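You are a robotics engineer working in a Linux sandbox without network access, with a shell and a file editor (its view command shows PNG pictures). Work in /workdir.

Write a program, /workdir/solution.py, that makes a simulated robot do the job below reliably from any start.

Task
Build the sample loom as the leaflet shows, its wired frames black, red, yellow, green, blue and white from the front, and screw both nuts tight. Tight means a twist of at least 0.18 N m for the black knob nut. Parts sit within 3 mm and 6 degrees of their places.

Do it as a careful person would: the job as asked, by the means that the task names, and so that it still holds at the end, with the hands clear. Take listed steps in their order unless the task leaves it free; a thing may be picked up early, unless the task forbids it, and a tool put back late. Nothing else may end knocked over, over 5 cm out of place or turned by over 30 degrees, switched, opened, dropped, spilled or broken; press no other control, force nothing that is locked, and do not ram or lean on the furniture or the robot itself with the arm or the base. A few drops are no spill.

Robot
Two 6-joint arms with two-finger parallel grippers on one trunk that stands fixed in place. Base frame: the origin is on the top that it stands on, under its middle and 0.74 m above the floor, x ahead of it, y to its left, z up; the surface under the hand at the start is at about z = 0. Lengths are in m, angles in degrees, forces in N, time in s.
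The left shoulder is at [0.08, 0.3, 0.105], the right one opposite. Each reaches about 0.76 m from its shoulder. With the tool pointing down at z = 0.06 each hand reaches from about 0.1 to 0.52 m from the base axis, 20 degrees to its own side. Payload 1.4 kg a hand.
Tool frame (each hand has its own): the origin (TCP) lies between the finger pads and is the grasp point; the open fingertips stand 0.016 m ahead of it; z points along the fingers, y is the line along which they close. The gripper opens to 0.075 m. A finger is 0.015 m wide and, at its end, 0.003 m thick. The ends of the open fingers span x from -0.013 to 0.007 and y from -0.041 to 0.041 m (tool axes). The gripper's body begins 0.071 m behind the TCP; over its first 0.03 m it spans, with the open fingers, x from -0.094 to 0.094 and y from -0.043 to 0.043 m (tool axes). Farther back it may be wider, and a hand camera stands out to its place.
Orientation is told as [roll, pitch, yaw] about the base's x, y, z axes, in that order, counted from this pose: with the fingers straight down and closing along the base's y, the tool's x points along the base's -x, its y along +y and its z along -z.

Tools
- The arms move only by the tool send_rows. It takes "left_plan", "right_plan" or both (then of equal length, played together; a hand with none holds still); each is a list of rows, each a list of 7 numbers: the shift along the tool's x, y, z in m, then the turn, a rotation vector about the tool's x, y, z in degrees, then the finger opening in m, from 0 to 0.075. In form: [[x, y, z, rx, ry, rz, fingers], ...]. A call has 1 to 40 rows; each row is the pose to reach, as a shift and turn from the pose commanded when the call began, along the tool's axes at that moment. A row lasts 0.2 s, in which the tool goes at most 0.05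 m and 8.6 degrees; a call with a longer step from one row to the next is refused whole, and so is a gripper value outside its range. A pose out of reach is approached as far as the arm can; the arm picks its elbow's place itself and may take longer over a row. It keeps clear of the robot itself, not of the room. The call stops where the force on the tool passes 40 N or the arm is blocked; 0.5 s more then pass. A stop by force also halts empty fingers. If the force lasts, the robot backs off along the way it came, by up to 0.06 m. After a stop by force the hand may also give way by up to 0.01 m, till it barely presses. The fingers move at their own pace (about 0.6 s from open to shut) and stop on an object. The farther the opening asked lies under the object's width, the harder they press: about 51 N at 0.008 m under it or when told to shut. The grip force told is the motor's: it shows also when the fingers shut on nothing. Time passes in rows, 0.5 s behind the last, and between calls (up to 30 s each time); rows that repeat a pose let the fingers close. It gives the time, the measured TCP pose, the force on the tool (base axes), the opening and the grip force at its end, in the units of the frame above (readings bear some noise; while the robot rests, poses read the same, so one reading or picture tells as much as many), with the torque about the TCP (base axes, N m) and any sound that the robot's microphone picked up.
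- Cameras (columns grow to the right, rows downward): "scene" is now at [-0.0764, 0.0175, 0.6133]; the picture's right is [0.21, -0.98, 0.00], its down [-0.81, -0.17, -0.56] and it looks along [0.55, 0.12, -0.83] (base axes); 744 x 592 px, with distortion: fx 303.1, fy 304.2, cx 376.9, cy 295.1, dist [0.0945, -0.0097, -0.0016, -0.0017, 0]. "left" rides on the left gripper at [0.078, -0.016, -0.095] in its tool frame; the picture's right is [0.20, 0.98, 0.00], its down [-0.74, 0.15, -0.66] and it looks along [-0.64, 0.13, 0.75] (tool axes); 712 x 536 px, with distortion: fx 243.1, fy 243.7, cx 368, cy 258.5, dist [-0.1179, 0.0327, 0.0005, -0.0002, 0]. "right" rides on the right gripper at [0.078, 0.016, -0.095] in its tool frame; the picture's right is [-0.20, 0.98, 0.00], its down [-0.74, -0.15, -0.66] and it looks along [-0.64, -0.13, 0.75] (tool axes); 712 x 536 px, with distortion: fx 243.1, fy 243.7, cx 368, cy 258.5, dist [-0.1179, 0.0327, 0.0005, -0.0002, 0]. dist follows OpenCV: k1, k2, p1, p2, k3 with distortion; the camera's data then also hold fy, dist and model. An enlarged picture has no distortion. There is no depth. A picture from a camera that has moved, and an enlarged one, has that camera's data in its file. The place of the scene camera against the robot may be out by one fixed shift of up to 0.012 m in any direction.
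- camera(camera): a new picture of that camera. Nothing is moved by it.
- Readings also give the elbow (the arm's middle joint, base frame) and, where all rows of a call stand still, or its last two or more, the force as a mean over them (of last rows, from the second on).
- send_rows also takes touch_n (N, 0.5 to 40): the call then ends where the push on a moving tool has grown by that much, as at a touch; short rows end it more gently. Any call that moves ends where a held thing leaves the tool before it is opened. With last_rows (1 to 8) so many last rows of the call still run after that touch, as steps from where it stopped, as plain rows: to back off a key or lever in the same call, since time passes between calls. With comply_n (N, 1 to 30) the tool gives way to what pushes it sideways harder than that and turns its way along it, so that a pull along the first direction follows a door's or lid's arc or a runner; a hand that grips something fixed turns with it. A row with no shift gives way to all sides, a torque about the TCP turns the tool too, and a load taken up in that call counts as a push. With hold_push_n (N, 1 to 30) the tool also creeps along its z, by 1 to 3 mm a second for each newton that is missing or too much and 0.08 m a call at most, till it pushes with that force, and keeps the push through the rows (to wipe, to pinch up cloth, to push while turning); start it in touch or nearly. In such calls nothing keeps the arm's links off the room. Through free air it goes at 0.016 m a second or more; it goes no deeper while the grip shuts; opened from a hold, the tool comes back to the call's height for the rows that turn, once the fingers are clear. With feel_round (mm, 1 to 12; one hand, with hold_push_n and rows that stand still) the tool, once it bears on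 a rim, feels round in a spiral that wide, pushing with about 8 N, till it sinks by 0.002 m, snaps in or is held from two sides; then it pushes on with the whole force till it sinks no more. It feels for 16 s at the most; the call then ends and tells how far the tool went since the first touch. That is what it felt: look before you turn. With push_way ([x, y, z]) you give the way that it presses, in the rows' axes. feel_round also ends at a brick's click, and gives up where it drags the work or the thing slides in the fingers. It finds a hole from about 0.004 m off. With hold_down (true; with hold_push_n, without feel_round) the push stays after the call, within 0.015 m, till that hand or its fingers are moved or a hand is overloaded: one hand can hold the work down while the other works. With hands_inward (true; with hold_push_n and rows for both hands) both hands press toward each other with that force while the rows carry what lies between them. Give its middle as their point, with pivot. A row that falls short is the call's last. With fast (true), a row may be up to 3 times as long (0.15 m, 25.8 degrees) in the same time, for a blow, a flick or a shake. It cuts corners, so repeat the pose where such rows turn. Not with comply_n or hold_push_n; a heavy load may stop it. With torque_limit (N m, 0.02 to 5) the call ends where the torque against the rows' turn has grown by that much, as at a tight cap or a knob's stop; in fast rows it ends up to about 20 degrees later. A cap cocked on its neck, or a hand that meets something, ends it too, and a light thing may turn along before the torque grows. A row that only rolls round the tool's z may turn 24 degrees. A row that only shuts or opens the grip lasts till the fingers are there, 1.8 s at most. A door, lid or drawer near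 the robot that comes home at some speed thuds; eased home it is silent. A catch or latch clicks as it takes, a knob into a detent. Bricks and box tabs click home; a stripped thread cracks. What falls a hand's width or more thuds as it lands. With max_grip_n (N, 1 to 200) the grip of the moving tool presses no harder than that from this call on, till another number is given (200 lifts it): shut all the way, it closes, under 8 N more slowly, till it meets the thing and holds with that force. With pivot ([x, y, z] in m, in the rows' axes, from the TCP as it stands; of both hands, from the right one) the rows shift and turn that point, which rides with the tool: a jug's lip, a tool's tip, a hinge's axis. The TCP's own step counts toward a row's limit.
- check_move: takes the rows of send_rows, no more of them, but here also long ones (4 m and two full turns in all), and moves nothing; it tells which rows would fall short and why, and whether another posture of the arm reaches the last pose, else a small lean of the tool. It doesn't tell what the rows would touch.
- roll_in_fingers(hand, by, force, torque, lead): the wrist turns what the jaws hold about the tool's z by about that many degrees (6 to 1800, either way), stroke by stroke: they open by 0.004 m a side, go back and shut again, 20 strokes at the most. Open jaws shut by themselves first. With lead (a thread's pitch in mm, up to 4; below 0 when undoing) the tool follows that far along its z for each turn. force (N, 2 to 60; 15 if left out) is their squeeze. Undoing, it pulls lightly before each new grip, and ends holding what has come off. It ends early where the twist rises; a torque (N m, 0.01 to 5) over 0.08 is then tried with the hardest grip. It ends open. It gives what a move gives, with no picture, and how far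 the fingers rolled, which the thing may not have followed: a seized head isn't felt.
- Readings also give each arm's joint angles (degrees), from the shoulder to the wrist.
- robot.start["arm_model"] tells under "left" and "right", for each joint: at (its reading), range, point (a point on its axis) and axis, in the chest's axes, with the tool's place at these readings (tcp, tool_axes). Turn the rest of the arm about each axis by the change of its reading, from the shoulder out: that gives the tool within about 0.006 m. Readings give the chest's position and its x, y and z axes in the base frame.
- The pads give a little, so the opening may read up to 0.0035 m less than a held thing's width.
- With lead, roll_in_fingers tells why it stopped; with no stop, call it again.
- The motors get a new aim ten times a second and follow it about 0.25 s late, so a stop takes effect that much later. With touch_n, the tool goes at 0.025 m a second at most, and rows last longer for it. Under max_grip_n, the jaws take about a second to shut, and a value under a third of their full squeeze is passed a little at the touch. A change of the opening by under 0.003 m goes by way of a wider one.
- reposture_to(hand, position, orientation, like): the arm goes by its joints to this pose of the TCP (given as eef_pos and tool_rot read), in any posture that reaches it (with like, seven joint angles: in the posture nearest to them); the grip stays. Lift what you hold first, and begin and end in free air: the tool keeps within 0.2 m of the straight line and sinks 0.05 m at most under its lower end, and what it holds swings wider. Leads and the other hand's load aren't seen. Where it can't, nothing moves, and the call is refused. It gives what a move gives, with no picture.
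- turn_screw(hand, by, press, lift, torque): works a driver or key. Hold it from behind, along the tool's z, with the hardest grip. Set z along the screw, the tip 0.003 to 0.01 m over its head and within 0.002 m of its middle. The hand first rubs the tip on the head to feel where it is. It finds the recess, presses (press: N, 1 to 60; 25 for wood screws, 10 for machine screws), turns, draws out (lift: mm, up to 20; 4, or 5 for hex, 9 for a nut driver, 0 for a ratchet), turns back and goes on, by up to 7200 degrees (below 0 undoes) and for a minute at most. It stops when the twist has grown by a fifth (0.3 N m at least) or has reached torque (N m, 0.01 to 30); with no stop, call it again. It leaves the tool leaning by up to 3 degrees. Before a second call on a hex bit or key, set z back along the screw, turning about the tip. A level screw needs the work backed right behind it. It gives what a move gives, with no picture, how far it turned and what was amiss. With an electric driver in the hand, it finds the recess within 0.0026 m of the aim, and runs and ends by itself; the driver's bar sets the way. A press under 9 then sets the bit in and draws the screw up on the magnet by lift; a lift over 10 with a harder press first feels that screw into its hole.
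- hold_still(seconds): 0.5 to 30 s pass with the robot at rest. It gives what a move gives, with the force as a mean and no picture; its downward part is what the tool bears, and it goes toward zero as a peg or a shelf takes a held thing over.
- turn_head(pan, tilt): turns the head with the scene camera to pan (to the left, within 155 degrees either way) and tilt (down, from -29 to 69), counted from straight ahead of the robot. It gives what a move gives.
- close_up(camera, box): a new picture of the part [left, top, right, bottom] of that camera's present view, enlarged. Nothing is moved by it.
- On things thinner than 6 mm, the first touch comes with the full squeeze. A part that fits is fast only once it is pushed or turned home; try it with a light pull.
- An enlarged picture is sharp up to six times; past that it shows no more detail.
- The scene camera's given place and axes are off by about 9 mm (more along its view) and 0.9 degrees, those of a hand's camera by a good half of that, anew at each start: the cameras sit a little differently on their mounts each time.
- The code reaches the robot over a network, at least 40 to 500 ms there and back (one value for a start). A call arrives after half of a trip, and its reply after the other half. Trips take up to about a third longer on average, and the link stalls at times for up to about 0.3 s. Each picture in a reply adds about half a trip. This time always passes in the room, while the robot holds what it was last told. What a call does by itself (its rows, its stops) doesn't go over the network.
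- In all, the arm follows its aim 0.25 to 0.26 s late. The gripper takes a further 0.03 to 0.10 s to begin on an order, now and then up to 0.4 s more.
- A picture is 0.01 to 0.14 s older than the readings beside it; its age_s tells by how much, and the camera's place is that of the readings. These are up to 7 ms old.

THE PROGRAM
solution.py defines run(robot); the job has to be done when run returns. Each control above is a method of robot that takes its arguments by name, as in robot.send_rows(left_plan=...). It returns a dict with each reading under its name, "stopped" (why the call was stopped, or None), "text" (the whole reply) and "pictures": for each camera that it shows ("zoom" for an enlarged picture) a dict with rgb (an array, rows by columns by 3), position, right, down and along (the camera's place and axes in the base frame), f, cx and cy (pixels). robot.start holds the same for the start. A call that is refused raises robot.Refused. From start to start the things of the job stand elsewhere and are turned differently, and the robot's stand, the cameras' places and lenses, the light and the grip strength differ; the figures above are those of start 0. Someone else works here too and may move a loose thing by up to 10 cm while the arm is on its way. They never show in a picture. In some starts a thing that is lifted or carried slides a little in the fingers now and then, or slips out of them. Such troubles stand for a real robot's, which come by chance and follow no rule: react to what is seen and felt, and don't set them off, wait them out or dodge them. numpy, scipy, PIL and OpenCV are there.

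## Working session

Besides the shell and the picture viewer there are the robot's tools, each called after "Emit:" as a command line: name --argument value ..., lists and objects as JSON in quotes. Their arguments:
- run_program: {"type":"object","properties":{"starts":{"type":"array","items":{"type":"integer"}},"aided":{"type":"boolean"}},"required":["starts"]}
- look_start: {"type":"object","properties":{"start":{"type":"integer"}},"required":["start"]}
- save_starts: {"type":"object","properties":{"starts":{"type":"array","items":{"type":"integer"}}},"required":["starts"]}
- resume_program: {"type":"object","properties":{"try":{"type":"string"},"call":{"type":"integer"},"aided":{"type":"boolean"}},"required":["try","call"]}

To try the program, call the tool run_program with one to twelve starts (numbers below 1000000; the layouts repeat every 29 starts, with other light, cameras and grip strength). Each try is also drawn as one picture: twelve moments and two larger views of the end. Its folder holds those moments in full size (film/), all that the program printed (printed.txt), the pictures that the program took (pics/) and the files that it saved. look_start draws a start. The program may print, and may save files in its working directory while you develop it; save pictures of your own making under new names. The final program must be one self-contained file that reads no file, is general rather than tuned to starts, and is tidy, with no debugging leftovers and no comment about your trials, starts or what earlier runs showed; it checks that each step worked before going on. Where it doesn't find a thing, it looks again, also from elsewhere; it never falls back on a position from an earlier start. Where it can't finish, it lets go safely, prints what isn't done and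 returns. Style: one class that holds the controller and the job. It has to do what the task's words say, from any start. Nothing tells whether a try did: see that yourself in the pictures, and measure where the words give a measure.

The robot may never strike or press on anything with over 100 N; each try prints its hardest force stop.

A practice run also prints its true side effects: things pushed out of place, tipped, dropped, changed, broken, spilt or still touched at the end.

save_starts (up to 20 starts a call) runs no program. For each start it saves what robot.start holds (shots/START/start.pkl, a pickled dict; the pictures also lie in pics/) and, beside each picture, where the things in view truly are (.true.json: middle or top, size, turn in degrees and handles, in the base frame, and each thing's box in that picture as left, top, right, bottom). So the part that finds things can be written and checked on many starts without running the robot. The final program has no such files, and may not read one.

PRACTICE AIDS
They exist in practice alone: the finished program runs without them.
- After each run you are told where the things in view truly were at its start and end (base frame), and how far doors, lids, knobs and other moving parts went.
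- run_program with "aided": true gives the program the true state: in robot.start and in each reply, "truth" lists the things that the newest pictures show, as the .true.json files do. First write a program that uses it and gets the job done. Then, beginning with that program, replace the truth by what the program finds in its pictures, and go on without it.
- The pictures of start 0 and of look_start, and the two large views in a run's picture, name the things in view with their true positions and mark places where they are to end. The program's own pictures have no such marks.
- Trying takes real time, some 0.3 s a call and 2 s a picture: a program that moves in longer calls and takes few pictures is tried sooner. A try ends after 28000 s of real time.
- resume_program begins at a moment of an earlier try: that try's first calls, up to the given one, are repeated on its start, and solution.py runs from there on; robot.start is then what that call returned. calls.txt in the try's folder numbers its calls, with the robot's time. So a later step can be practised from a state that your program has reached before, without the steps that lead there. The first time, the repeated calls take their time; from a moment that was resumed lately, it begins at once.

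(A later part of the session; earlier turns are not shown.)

View /workdir/dev/a.png

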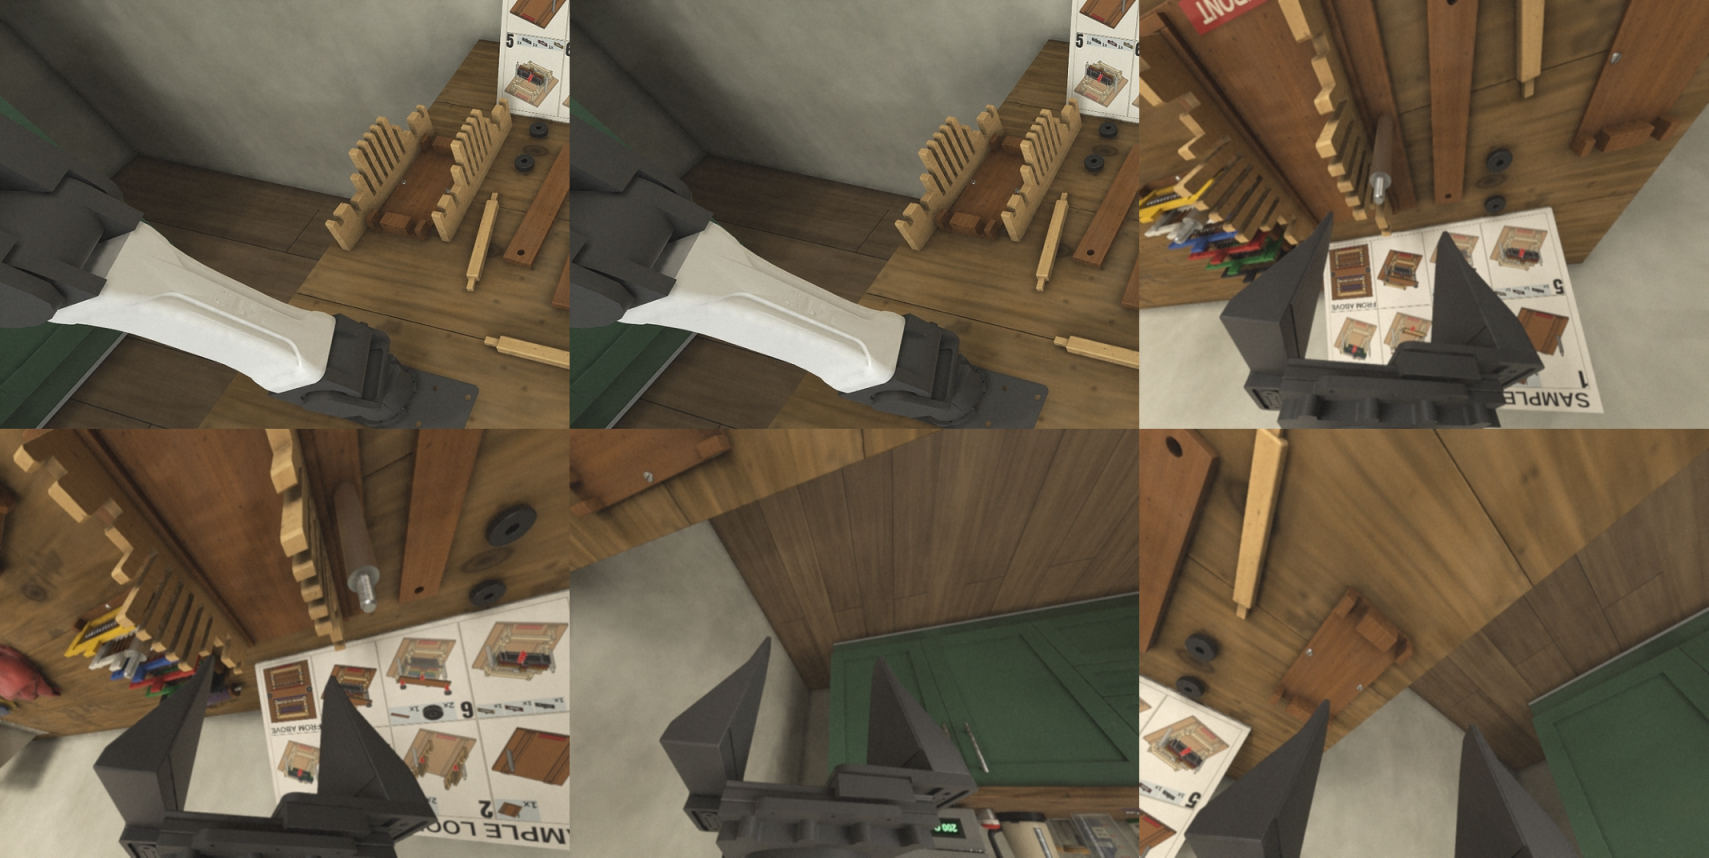

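```bash
cd /workdir; df -h . | tail -1; wc -l src/*.py dev/*.py; cat src/a_geometry.py src/b_solids.py src/c_kit.py
```

```text
/dev/vda        252G   19G   63G  23% /
   203 src/a_geometry.py
   123 src/b_solids.py
   169 src/c_kit.py
   258 src/d_vision.py
    93 src/e_search.py
    53 src/f1_grips.py
    72 src/f2_paths.py
   345 src/g_robot.py
   146 src/h_look.py
    68 src/i_plan.py
   403 src/j_job.py
    63 dev/ba.py
     3 dev/build.py
    29 dev/c1.py
    20 dev/c2.py
    12 dev/c3.py
    92 dev/dl.py
    38 dev/dv.py
   118 dev/dw.py
    22 dev/e1.py
    67 dev/e2.py
    10 dev/ed.py
    11 dev/f1.py
    30 dev/f2.py
    30 dev/f3.py
    12 dev/f4.py
    21 dev/f5.py
    14 dev/g1.py
    14 dev/g2.py
    22 dev/g3.py
    20 dev/go.py
    13 dev/h1.py
    10 dev/h2.py
    18 dev/j1.py
    34 dev/j2.py
    24 dev/j3.py
    11 dev/j4.py
    23 dev/k0.py
  1933 dev/lib.py
    36 dev/m1.py
    20 dev/m2.py
    10 dev/m3.py
    18 dev/m4.py
     8 dev/mont.py
    17 dev/n1.py
    60 dev/p1.py
    41 dev/p2.py
    16 dev/p3.py
    14 dev/pc.py
    57 dev/pm.py
    25 dev/q1.py
    11 dev/q2.py
    11 dev/q5.py
    10 dev/q6.py
    20 dev/q7.py
    29 dev/q8.py
    17 dev/r1.py
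    16 dev/r2.py
    13 dev/reach.py
    36 dev/s1.py
    13 dev/s2.py
    17 dev/sc.py
    12 dev/show.py
     9 dev/summ.py
    17 dev/t1.py
    40 dev/vt.py
  5240 total
"""Builds the sample loom with two soft arms, by looking at every step.

The parts are known as solids. Their edges are fitted to the cameras' pictures, which tells where
they are and where each hand truly is; the hands then close the gap that is seen.
Lengths are in metres and angles in degrees, but the drawings of the parts are in millimetres.
"""
import itertools
from types import SimpleNamespace

import cv2
import numpy as np
from scipy.optimize import linear_sum_assignment
from scipy.spatial import cKDTree
from scipy.spatial.transform import Rotation

MM = 0.001
DEG = np.pi / 180


# ---------------------------------------------------------------- poses

def rot(axis, angle):
    """Rotation about 'x', 'y' or 'z'; angle may be an array."""
    angle = np.asarray(angle, float) * DEG
    k = 'xyz'.index(axis)
    i, j = (k + 1) % 3, (k + 2) % 3
    R = np.zeros(angle.shape + (3, 3))
    R[..., k, k] = 1
    R[..., i, i] = R[..., j, j] = np.cos(angle)
    R[..., j, i] = np.sin(angle)
    R[..., i, j] = -np.sin(angle)
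    return R


def pose(place=(0, 0, 0), R=np.eye(3)):
    place, R = np.asarray(place, float), np.asarray(R, float)
    T = np.zeros(np.broadcast_shapes(place.shape[:-1], R.shape[:-2]) + (4, 4))
    T[..., :3, :3], T[..., :3, 3], T[..., 3, 3] = R, place, 1
    return T


def inverse(T):
    R = np.swapaxes(T[..., :3, :3], -1, -2)
    return pose(-(R @ T[..., :3, 3:])[..., 0], R)


def carry(T, points):
    """Points of a body in the frame that the body's pose T is told in."""
    return points @ np.swapaxes(T[..., :3, :3], -1, -2) + T[..., None, :3, 3]


def nudge(step):
    """The pose for a shift and a rotation vector (radians)."""
    step = np.asarray(step, float)
    return pose(step[..., :3], Rotation.from_rotvec(step[..., 3:]).as_matrix())


def gap(A, B):
    """The shift and rotation vector (radians), in A's axes, that lead from A to B."""
    D = inverse(A) @ B
    return np.concatenate([D[..., :3, 3], Rotation.from_matrix(D[..., :3, :3]).as_rotvec()], -1)


def adjoint(T):
    """Turns a small shift and turn, told in the axes of a frame at T, into the axes that T is told in."""
    R = T[:3, :3]
    return np.block([[R, np.cross(T[:3, 3], R.T).T], [np.zeros((3, 3)), R]])


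def between(A, B, shares):
    return A @ nudge(np.outer(shares, gap(A, B)))


def raised(T, height):
    return pose((0, 0, height)) @ T


def heading(T):
    return np.arctan2(T[1, 0], T[0, 0]) / DEG


def unit(v):
    return v / np.maximum(np.linalg.norm(v, axis=-1, keepdims=True), 1e-12)


def facing(place, target):
    """A pose at a place whose z axis points at the target."""
    z = unit(target - place)
    x = unit(np.cross([0.01, 0.02, 1], z))
    return pose(place, np.stack([x, np.cross(z, x), z], -1))


def sizes(shift, turn):
    """Six figures for a pose, from millimetres and degrees given for each axis or for all three."""
    return np.r_[np.ones(3) * shift * MM, np.ones(3) * turn * DEG]


def spread(shift, turn):
    return np.diag(sizes(shift, turn) ** 2)


def offset(x=0.0, y=0.0, z=0.0, roll=0.0, pitch=0.0, yaw=0.0):
    """A pose from millimetres and degrees."""
    return pose(np.array([x, y, z]) * MM, rot('z', yaw) @ rot('y', pitch) @ rot('x', roll))


# ---------------------------------------------------------------- the arm

SIDE = {'left': 1, 'right': -1}
DOWN = np.diag([-1.0, 1.0, -1.0])
FOOT = {hand: np.array([0.06, 0.3 * side, 0]) for hand, side in SIDE.items()}
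TRUNK = np.array([0, 0, 0.045])
SHOULDER = np.array([0.02, 0, 0.105])
UPPER_ARM = np.array([0, 0, 0.264])
FOREARM = np.array([0.245, 0, 0.06])
WRIST = np.array([0, 0, -0.074])
TOOL = np.array([0.044, 0, 0.1663])
OPEN = 0.075
FOREARM_BALLS = np.array([(0, 0, z, 0.045) for z in (0, 0.06, 0.12, 0.18, 0.25)])
HAND_MIDDLE = np.array([[-0.035, 0, -0.1]])
BEND = np.arctan2(FOREARM[2], FOREARM[0]) / DEG
JOINT_LOW = np.array([-148, -88, BEND + 12, -88, -88, -118])
JOINT_HIGH = np.array([148, 118, 175, 88, 88, 118])
JOINT_PLAY = np.array([0.25, 0.29, 0.46, 0.5, 0.38, 0.35])
PLAY_PER_LOAD = np.array([0, 0.57, 0, 0, 0, 0])
STOP_SCATTER = np.array([0.06, 0.12, 0.12, 0.1, 0.08, 0.08])


def read_pose(reply, hand):
    turn = Rotation.from_euler('xyz', reply[hand + '_tool_rot'], degrees=True)
    return pose(reply[hand + '_eef_pos'], turn.as_matrix() @ DOWN)


def tool_pose(place, yaw=0.0, tilt=0.0):
    """The tool over a place; a positive tilt swings the fingers away from the hand's camera."""
    return pose(place, rot('z', yaw) @ rot('y', -np.asarray(tilt, float)) @ DOWN)


def arm_chain(hand, q):
    """Points on the six joint axes, those axes and the tool's pose at the joint angles q."""
    q = np.moveaxis(np.asarray(q, float), -1, 0)
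    swing = rot('z', q[0])
    upper = swing @ rot('y', q[1])
    fore = swing @ rot('y', q[1] + q[2] - 90)
    wrist = swing @ rot('y', q[1] + q[2] + q[3] - 180)
    hand_axes = wrist @ rot('x', q[4])
    R = hand_axes @ rot('z', q[5]) @ DOWN
    shoulder = FOOT[hand] + swing @ SHOULDER
    elbow = shoulder + upper @ UPPER_ARM
    knuckle = elbow + fore @ FOREARM
    centre = knuckle + wrist @ WRIST
    points = np.stack([FOOT[hand] + 0 * centre, shoulder, elbow, knuckle, centre, centre], -2)
    axes = np.stack([swing[..., 2], *[swing[..., 1]] * 3, wrist[..., 0], hand_axes[..., 2]], -2)
    return points, axes, pose(centre + R @ TOOL, R)


def forward(hand, q):
    return arm_chain(hand, q)[2]


def jacobian(hand, q):
    """The tool's shift and turn, in its own axes, for each radian of each joint."""
    points, axes, T = arm_chain(hand, q)
    return np.hstack([np.cross(axes, T[:3, 3] - points) @ T[:3, :3], axes @ T[:3, :3]]).T


def joint_angles(hand, T):
    """Joint angles, elbow up, for tool poses; the arm is stretched toward those out of reach."""
    centre = T[..., :3, 3] - T[..., :3, :3] @ TOOL - FOOT[hand]
    swing = np.arctan2(centre[..., 1], centre[..., 0]) / DEG
    R = rot('z', -swing) @ T[..., :3, :3] @ DOWN
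    pitch = np.arctan2(R[..., 0, 2], R[..., 2, 2])
    lean = -np.arcsin(np.clip(R[..., 1, 2], -1, 1))
    roll = np.arctan2(R[..., 1, 0], R[..., 1, 1])
    out = np.hypot(centre[..., 0], centre[..., 1]) - WRIST[2] * np.sin(pitch) - SHOULDER[0]
    up = centre[..., 2] - WRIST[2] * np.cos(pitch) - SHOULDER[2]
    a, b = np.linalg.norm(UPPER_ARM), np.linalg.norm(FOREARM)
    elbow = np.arccos(np.clip((out ** 2 + up ** 2 - a * a - b * b) / (2 * a * b), -1, 1))
    q2 = (np.arctan2(out, up) - np.arctan2(b * np.sin(elbow), a + b * np.cos(elbow))) / DEG
    q3 = elbow / DEG + BEND
    return np.stack([swing, q2, q3, pitch / DEG + 180 - q2 - q3, lean / DEG, roll / DEG], -1)


def weight_on_joints(hand, q):
    """About how hard the arm's own weight twists each joint, in kilogram metres."""
    points, axes, T = arm_chain(hand, q)
    masses = [(3, 1.0, points[..., 2, :]), (4, 0.9, points[..., 3, :]), (6, 1.0, carry(T, HAND_MIDDLE)[..., 0, :])]
    return sum(mass * (np.arange(6) < joints) * np.cross(place[..., None, :] - points, axes)[..., 2]
               for joints, mass, place in masses)


def upper_arm_gap(hand, q, balls):
    """How far balls (centre, radius) that ride on the tool stay from the same arm's upper arm, in each posture."""
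    points, _, tools = arm_chain(hand, q)
    places, way = carry(tools, balls[:, :3]) - points[:, 1:2], unit(points[:, 2:3] - points[:, 1:2])
    along = np.clip((places * way).sum(-1, keepdims=True), 0, UPPER_ARM[2])
    return (np.linalg.norm(places - along * way, axis=-1) - balls[:, 3]).min(-1) - 0.042


def leeway(q):
    """Degrees left to the nearest end of a joint's range; below zero the pose is out of reach."""
    return np.minimum(q - JOINT_LOW, JOINT_HIGH - q).min(-1)


# ---------------------------------------------------------------- solids

COLOURS = {
    'table': (140, 100, 55), 'cherry': (145, 90, 48), 'pine': (235, 178, 98), 'steel': (200, 175, 135),
    'post': (160, 118, 78), 'label': (200, 70, 52), 'hole': (45, 33, 22), 'knob': (68, 60, 47),
    'finger': (85, 74, 58), 'purple': (140, 100, 105), 'white': (235, 205, 158), 'blue': (72, 88, 115),
    'green': (82, 120, 60), 'yellow': (250, 180, 42), 'red': (178, 62, 48), 'black': (68, 60, 47),
    'paper': (255, 240, 200), 'any': (141, 101, 56)}
MATERIALS = list(COLOURS)
CONVEX, CONCAVE, ROUND = range(3)


def prism(outline, axis, low, high, material, bevel=0.0, radius=0.0):
    """A convex outline drawn out along an axis; with a radius it stands for a cylinder."""
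    k = 'xyz'.index(axis)
    ends = [np.insert(np.asarray(outline, float), k, end, axis=1) * MM for end in (low, high)]
    return loft(*ends, material, bevel, radius)


def loft(first, second, material, bevel=0.0, radius=0.0):
    """The convex solid between two outlines: its planes, and its edges with the faces they join."""
    middle = (first.mean(0) + second.mean(0)) / 2
    ahead = np.roll(first, -1, 0)
    normals = [np.cross(ahead - first, second - first)]
    normals += [np.cross(end[1] - end[0], end[2] - end[0])[None] for end in (first, second)]
    anchors = np.vstack([first, first[:1], second[:1]])
    normals = unit(np.vstack(normals))
    normals *= np.sign(((anchors - middle) * normals).sum(1))[:, None]
    edges = []
    for i in range(len(first)):
        edges.append((first[i - 1], first[i], normals[:-2][i - 1], normals[-2], bevel * MM, CONVEX))
        edges.append((second[i - 1], second[i], normals[:-2][i - 1], normals[-1], bevel * MM, CONVEX))
        if not radius:
            edges.append((first[i], second[i], normals[:-2][i - 1], normals[i], bevel * MM, CONVEX))
    if radius:
        a, b = first.mean(0), second.mean(0)
        edges += [(*ends, normals[0], normals[0], radius * MM, ROUND) for ends in ((a, b), (b, a))]
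    return SimpleNamespace(normals=normals, offsets=(normals * anchors).sum(1), edges=edges,
                           corners=np.vstack([first, second]), material=MATERIALS.index(material))


def box(x, y, z, material, bevel=0.0):
    """Each extent is a pair of ends, or one number for a half width about zero."""
    x, y, z = [(-e, e) if np.isscalar(e) else e for e in (x, y, z)]
    return prism([(x[0], y[0]), (x[1], y[0]), (x[1], y[1]), (x[0], y[1])], 'z', *z, material, bevel)


def polygon(centre, radius, sides):
    turn = (np.arange(sides) + 0.5) * 2 * np.pi / sides
    return np.add(centre, np.c_[np.cos(turn), np.sin(turn)] * radius / np.cos(np.pi / sides))


def cylinder(centre, radius, axis, low, high, material, bevel=0.0, sides=16):
    return prism(polygon(centre, radius, sides), axis, low, high, material, bevel, radius)


def depth_outside(shape, points):
    """How far points lie outside a shape, or a little less; below zero they are inside."""
    beyond = points.astype('f4') @ shape.normals.T - shape.offsets
    return np.maximum.reduceat(beyond, shape.starts, axis=-1).min(-1)


def make_shape(solids, spacing=2.0):
    """Joins solids into one shape, with sample points along the edges that remain on its outside."""
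    counts = [len(s.offsets) for s in solids]
    corners = np.vstack([s.corners for s in solids])
    shape = SimpleNamespace(
        normals=np.vstack([s.normals for s in solids]).astype('f4'),
        offsets=np.concatenate([s.offsets for s in solids]).astype('f4'),
        starts=np.cumsum([0] + counts[:-1]), owner=np.repeat(np.arange(len(solids)), counts),
        materials=np.array([s.material for s in solids]), corners=corners,
        low=corners.min(0), high=corners.max(0))
    a, b, n1, n2, radius, kind = map(np.array, zip(*[e for s in solids for e in s.edges]))
    length = np.linalg.norm(b - a, axis=1)
    number = np.maximum(1, np.round(length / (spacing * MM))).astype(int)
    edge = np.repeat(np.arange(len(a)), number)
    share = np.concatenate([(np.arange(n) + 0.5) / n for n in number])
    points = a[edge] + (b - a)[edge] * share[:, None]
    n1, n2, radius, kind = n1[edge], n2[edge], radius[edge], kind[edge]
    skew = (n1 * n2).sum(1, keepdims=True)
    off1, off2 = unit(n1 - skew * n2), unit(n2 - skew * n1)
    covered1, covered2, buried = [depth_outside(shape, points + 0.04 * MM * way) < 0
                                  for way in (n1 - off2, n2 - off1, unit(n1 + n2))]
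    concave = (covered1 != covered2) & buried
    keep = (kind == ROUND) | concave | ~(covered1 | covered2 | buried)
    concave &= kind != ROUND
    n1, n2 = [np.where((concave & covered)[:, None], -n, n) for covered, n in ((covered1, n1), (covered2, n2))]
    radius, kind = np.where(concave, 0, radius), np.where(concave, CONCAVE, kind)
    inset = np.where(kind == CONVEX, radius, 0)[:, None] * (n1 + n2) / np.maximum(1 + skew, 0.2)
    shape.edges = SimpleNamespace(
        points=(points - inset)[keep], along=unit(b - a)[edge][keep], n1=n1[keep], n2=n2[keep],
        radius=radius[keep], kind=kind[keep], number=edge[keep], share=share[keep],
        length=(length / number)[edge][keep], slack=(np.where(kind == ROUND, 0.04, 0.6) * radius + 0.15 * MM)[keep])
    return shape


def cast(origin, rays, bodies):
    """Where rays first meet the bodies (shape, pose) or the table: distance, material, normal, body."""
    distance = np.where(rays[:, 2] < 0, -origin[2] / np.minimum(rays[:, 2], -1e-6), 9.0)
    material, met = np.zeros(len(rays), int), np.full(len(rays), -1)
    normal = np.tile([0.0, 0.0, 1.0], (len(rays), 1))
    for index, (shape, T) in enumerate(bodies):
        start, ways = (origin - T[:3, 3]) @ T[:3, :3], rays @ T[:3, :3] + 1e-12
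        slabs = (np.stack([shape.low, shape.high]) - start)[:, None] / ways
        near, far = slabs.min(0).max(1), slabs.max(0).min(1)
        which = np.flatnonzero((near <= far) & (far > 0) & (near < distance))
        if not len(which):
            continue
        slope = ways[which].astype('f4') @ shape.normals.T + np.float32(1e-12)
        reach = (shape.offsets - shape.normals @ start.astype('f4')) / slope
        entries = np.where(slope < 0, reach, -9)
        enter = np.maximum.reduceat(entries, shape.starts, axis=1)
        leave = np.minimum.reduceat(np.where(slope < 0, 9, reach), shape.starts, axis=1)
        enter[(enter > leave) | (enter < 0)] = 99
        solid, first = enter.argmin(1), enter.min(1)
        hit = first < distance[which]
        which, solid = which[hit], solid[hit]
        plane = np.where(shape.owner == solid[:, None], entries[hit], -99).argmax(1)
        distance[which], material[which], met[which] = first[hit], shape.materials[solid], index
        normal[which] = shape.normals[plane] @ T[:3, :3].T
    return distance, material, normal, met



# ---------------------------------------------------------------- the kit and the hands, in millimetres

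FRAMES = ('black', 'red', 'yellow', 'green', 'blue', 'white')
SLOTS = (-42, -24, -8, 8, 24, 42)
RACK_SLOTS = np.arange(6) * 35 - 87.5
STAND_SLOTS = (-26, 26)
GROOVE, STUD = 71, 101
BOTH = (1, -1)


def draw_base():
    solids = [box(137, 115, (0, 16), 'cherry', 2), box((-132.5, -112), 40, (16, 16.1), 'label')]
    for side in BOTH:
        y, post = side * GROOVE, (0, side * STUD)
        solids += [box(124.5, (y + s * 6.5, y + s * 14.3), (16, 26), 'cherry') for s in BOTH]
        solids += [box((s * 124.5, s * 132.7), (y - 14.3, y + 14.3), (16, 26), 'cherry') for s in BOTH]
        solids += [cylinder(post, 8.5, 'z', 16, 131.2, 'post'), cylinder(post, 8.5, 'z', 131.2, 131.3, 'steel'),
                   cylinder(post, 3.8, 'z', 131.3, 155, 'steel', 0.4, 12)]
    return solids


def draw_side():
    def column(a, b, top, chamfer=(0, 0)):
        right = [(b, top - 1.7), (b - 1.7, top)] if chamfer[1] else [(b, top)]
        left = [(a + 1.7, top), (a, top - 1.7)] if chamfer[0] else [(a, top)]
        return np.array([(a, 0), (b, 0), *right, *left])

    tooth = (1, 1)
    half = [column(4.65, 11.35, 30), column(11.35, 20.65, 115, tooth), column(20.65, 27.35, 30),
            column(27.35, 38.65, 115, tooth), column(38.65, 45.35, 30), column(45.35, 56, 82, tooth),
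            column(56, 74.7, 52, (0, 1)), column(74.7, 85.3, 30), column(85.3, 106.7, 64, tooth),
            column(106.7, 115.3, 48), column(115.3, 124, 64, tooth)]
    outlines = [column(-4.65, 4.65, 115, tooth)] + [outline * [s, 1] for outline in half for s in BOTH]
    return [prism(outline, 'y', -6, 6, 'pine', 0.2) for outline in outlines]


def draw_frame(colour):
    solids = [box(3, 54, (0, 10), colour, 0.6), box(3, 54, (52, 62), colour, 0.6), box(3, 11, (62, 82), colour, 0.6)]
    for s in BOTH:
        solids += [box(5, (s * 54, s * 64), (0, 62), colour, 0.8), box(3, (s * 64, s * 81), (0, 62), colour, 0.6)]
    return solids


def draw_beam(material, radius):
    solids = [cylinder((0, 0), radius, 'y', -54, 54, material)]
    for s in BOTH:
        solids += [prism(polygon((0, 0), 16, 8), 'y', s * 54, s * 62.3, 'cherry'),
                   cylinder((0, 0), 4.5, 'y', s * 62.3, s * 82.6, 'steel', sides=12)]
    return solids


def draw_rack():
    ends = np.c_[np.r_[-103.4, RACK_SLOTS + 3.5], np.r_[RACK_SLOTS - 3.5, 103.4]]
    return [box(103.4, 79, (0, 6), 'cherry', 0.8)] + [
        box(x, (s * 67, s * 79), (6, 26), 'cherry', 0.8) for x in ends for s in BOTH]


def draw_full_rack():
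    solids = draw_rack()
    for x in RACK_SLOTS:
        solids += [box((x - 3, x + 3), y, z, 'any', 0.6) for y, z in (
            (54, (6, 16)), (54, (58, 68)), (11, (68, 88)), ((-81, -54), (6, 68)), ((54, 81), (6, 68)))]
    return solids


def draw_stand():
    return [box(89.5, 44, (0, 6), 'cherry', 0.8)] + [
        box((s * 70, s * 89.5), y, (6, 26), 'cherry', 0.8) for y in ((-44, -33), (-19, 19), (33, 44)) for s in BOTH]


def make_kind(solids, hull, rest=0.0):
    """A shape with the boxes that enclose it and the height of its origin when it rests on the table."""
    shape = make_shape(solids)
    ends = np.array([[(-e, e) if np.isscalar(e) else sorted(e) for e in extents] for extents in hull]) * MM
    shape.middles, shape.halves, shape.rest = ends.mean(2), np.diff(ends)[..., 0] / 2, rest * MM
    grids = [np.array(list(itertools.product(*[np.linspace(a, b, int((b - a) / 0.012) + 2) for a, b in extents])))
             for extents in ends]
    shape.balls = np.pad(np.vstack(grids), ((0, 0), (0, 1)))
    return shape


def make_kit():
    frame_hull = [(3, 81, (0, 62)), (3, 11, (62, 82))] + [(5, (s * 54, s * 64), (0, 62)) for s in BOTH]
    beam_ends = [(17, (s * 54, s * 62.3), 16) for s in BOTH] + [(5, 83, 5)]
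    kit = {colour: make_kind(draw_frame(colour), frame_hull) for colour in FRAMES}
    kit['base'] = make_kind(draw_base(), [(137, 115, (0, 16))] + [extents for s in BOTH for extents in (
        (133, (s * 56, s * 86), (16, 26)), (8.5, (s * 92.5, s * 109.5), (16, 131)), (4, (s * 97, s * 105), (131, 155)))])
    kit['side'] = make_kind(draw_side(), [(124, 6, (0, 52)), (56, 6, (52, 82)), (38.7, 6, (82, 115))] + [
        ((s * 85, s * 124), 6, (52, 64)) for s in BOTH], 3)
    kit['bar'] = make_kind([box(8, 64, 8, 'pine', 1.4)] + [box(4, (s * 64, s * 81), 4, 'pine', 0.3) for s in BOTH],
                           [(8, 64, 8), (4, 81, 4)], 8)
    kit['cloth'] = make_kind(draw_beam('cherry', 11.3), [(11, 54, 11)] + beam_ends, 16)
    kit['warp'] = make_kind(draw_beam('purple', 14), [(14, 54, 14)] + beam_ends, 16)
    kit['rail'] = make_kind([box(20, 115, 6, 'cherry')] + [
        cylinder((0, s * STUD), 4.75, 'z', 6, 6.1, 'hole', sides=20) for s in BOTH], [(20, 115, 6)], 6)
    kit['nut'] = make_kind([cylinder((0, 0), radius, 'z', low, high, material, 0, 32) for radius, low, high, material in (
        (9.2, -8, -3, 'knob'), (14, -3, 7.9, 'knob'), (14.5, -2.5, 7.4, 'knob'), (4.6, 7.9, 8, 'hole'))],
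        [(14, 7, 8), (7, 14, 8), (11, 11, 8)], 8)
    kit['rack'] = make_kind(draw_rack(), [(104, 79, (0, 6))] + [(104, (s * 67, s * 79), (6, 26)) for s in BOTH])
    kit['full rack'] = make_kind(draw_full_rack(), [(104, 81, (0, 68))])
    kit['stand'] = make_kind(draw_stand(), [(90, 44, (0, 6))] + [((s * 70, s * 90), 44, (6, 26)) for s in BOTH])
    kit['leaflet'] = make_kind([prism([(0, 3), (1, 3), (149.5, 260), (148.5, 260)], 'y', -210, 210, 'paper')],
                               [((x, 150), 212, (0, (x + 15) * 1.75)) for x in range(0, 150, 15)])
    pole = [np.insert(polygon((x, 0), 22, 8), 2, z, axis=1) * MM for x, z in ((0, 10), (-100, 450))]
    kit['mast'] = make_kind([cylinder((0, 0), 52, 'z', 0, 10, 'finger'), loft(*pole, 'finger')],
                            [(48, 48, (0, 12)), (34, 34, (12, 70)), ((-70, 16), 28, (70, 200)), ((-140, -12), 28, (200, 600))])
    kit['foot'] = make_kind([box(36, 100, (0, 8), 'finger'), cylinder((0, 0), 38, 'z', 8, 140, 'finger')],
                            [(38, 100, (0, 10)), (48, 48, (10, 160))])
    kit['limb'] = make_kind([cylinder((0, 0), 38, 'z', -30, 215, 'paper', sides=8), box(50, 58, (215, 335), 'finger')],
                            [(42, 42, (-30, 215)), (55, 60, (215, 335))])
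    kit['palm'] = make_kind([box((-94, 15), 50, (-101, -66), 'finger'), cylinder((-44, 0), 34, 'z', -260, -101, 'finger')],
                            [((-94, 100), 55, (-260, 16))])
    for hand, side in itertools.product(SIDE, BOTH):
        kit[hand, side] = make_shape(draw_finger(side, side == SIDE[hand]))
    return kit


FINGER_LEVELS = (16, 2.5, -14.4, -46, -59)


def finger_section(z, wide):
    """A finger's far edge, near edge and thickness at a level of the tool's z; one of each pair is the wider."""
    far = np.interp(-z, (-16, -2.5, 100), (-3.9, -16.5, -89.3) if wide else (-3.9, -15.2, -70.5))
    return far, 6.1 + (0.08 if wide else 0.11) * (16 - z), np.interp(-z, (-16, 14.4, 46, 59), (3.4, 6.5, 16.1, 19.8))


def draw_finger(side, wide):
    rings = []
    for z in FINGER_LEVELS:
        far, near, thick = finger_section(z, wide)
        rings.append(np.array([(far, 0, z), (near, 0, z), (near, side * thick, z), (far, side * thick, z)]) * MM)
    return [loft(a, b, 'finger', 0.3) for a, b in zip(rings, rings[1:])]


def hand_balls(mount, opening):
    """Balls (centre, radius) that fill the fingers, and others that fill the gripper's body and its camera."""
    half, fingers = opening / MM / 2, []
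    for z in (14.5, 9, 3, -5, -14, -24, -35, -47, -58):
        far, near, thick = finger_section(z, True)
        for x in np.linspace(far + thick / 4, near - thick / 4, int((near - far) / (thick + 2)) + 2):
            fingers += [(x, s * (half + thick / 2), z, thick / 2) for s in BOTH]
    breadth = max(43, half + 20) - 11
    housing = [(x, y, -78, 12) for x in np.linspace(-83, 2, 7) for y in np.linspace(-breadth, breadth, 6)]
    housing += [(x, s * (half + 15), -63, 8) for x in np.linspace(-83, 6, 9) for s in BOTH]
    housing += [(-44, 0, -112, 42), (-44, 0, -145, 38), (-44, 0, -180, 48), (-85, 0, -105, 20)]
    camera = mount[:3, 3] / MM - 12 * mount[:3, 2]
    housing += [(*camera, 20)] + [(*place, 9) for place in np.linspace(camera, (-15, 0, -135), 7)]
    return np.array(fingers) * MM, np.array(housing) * MM


def clearance(tools, balls, obstacles, table=True):
    """The least gap between the balls, carried by each tool pose, and the obstacles (shape, pose)."""
    points, radii = carry(tools, balls[:, :3]).astype('f4'), balls[:, 3].astype('f4')
    least = (points[..., 2] - radii).min(-1) if table else np.full(len(tools), 1.0, 'f4')
    low, high = points.min(1) - 0.06, points.max(1) + 0.06
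    for shape, T in obstacles:
        middles, extents = carry(T, shape.middles), shape.halves @ np.abs(T[:3, :3].T)
        near = ((low[:, None] < middles + extents) & (high[:, None] > middles - extents)).all(-1)
        which = np.flatnonzero(near.any(1))
        if not len(which):
            continue
        local = T[:3, :3].T.astype('f4') @ np.swapaxes(points[which] - T[:3, 3].astype('f4'), 1, 2)
        for middle, half in zip(shape.middles[near.any(0)].astype('f4'), shape.halves[near.any(0)].astype('f4')):
            beyond = np.abs(local - middle[:, None]) - half[:, None]
            distance = np.sqrt((np.maximum(beyond, 0) ** 2).sum(1)) + np.minimum(beyond.max(1), 0)
            least[which] = np.minimum(least[which], (distance - radii).min(1))
    return least
```

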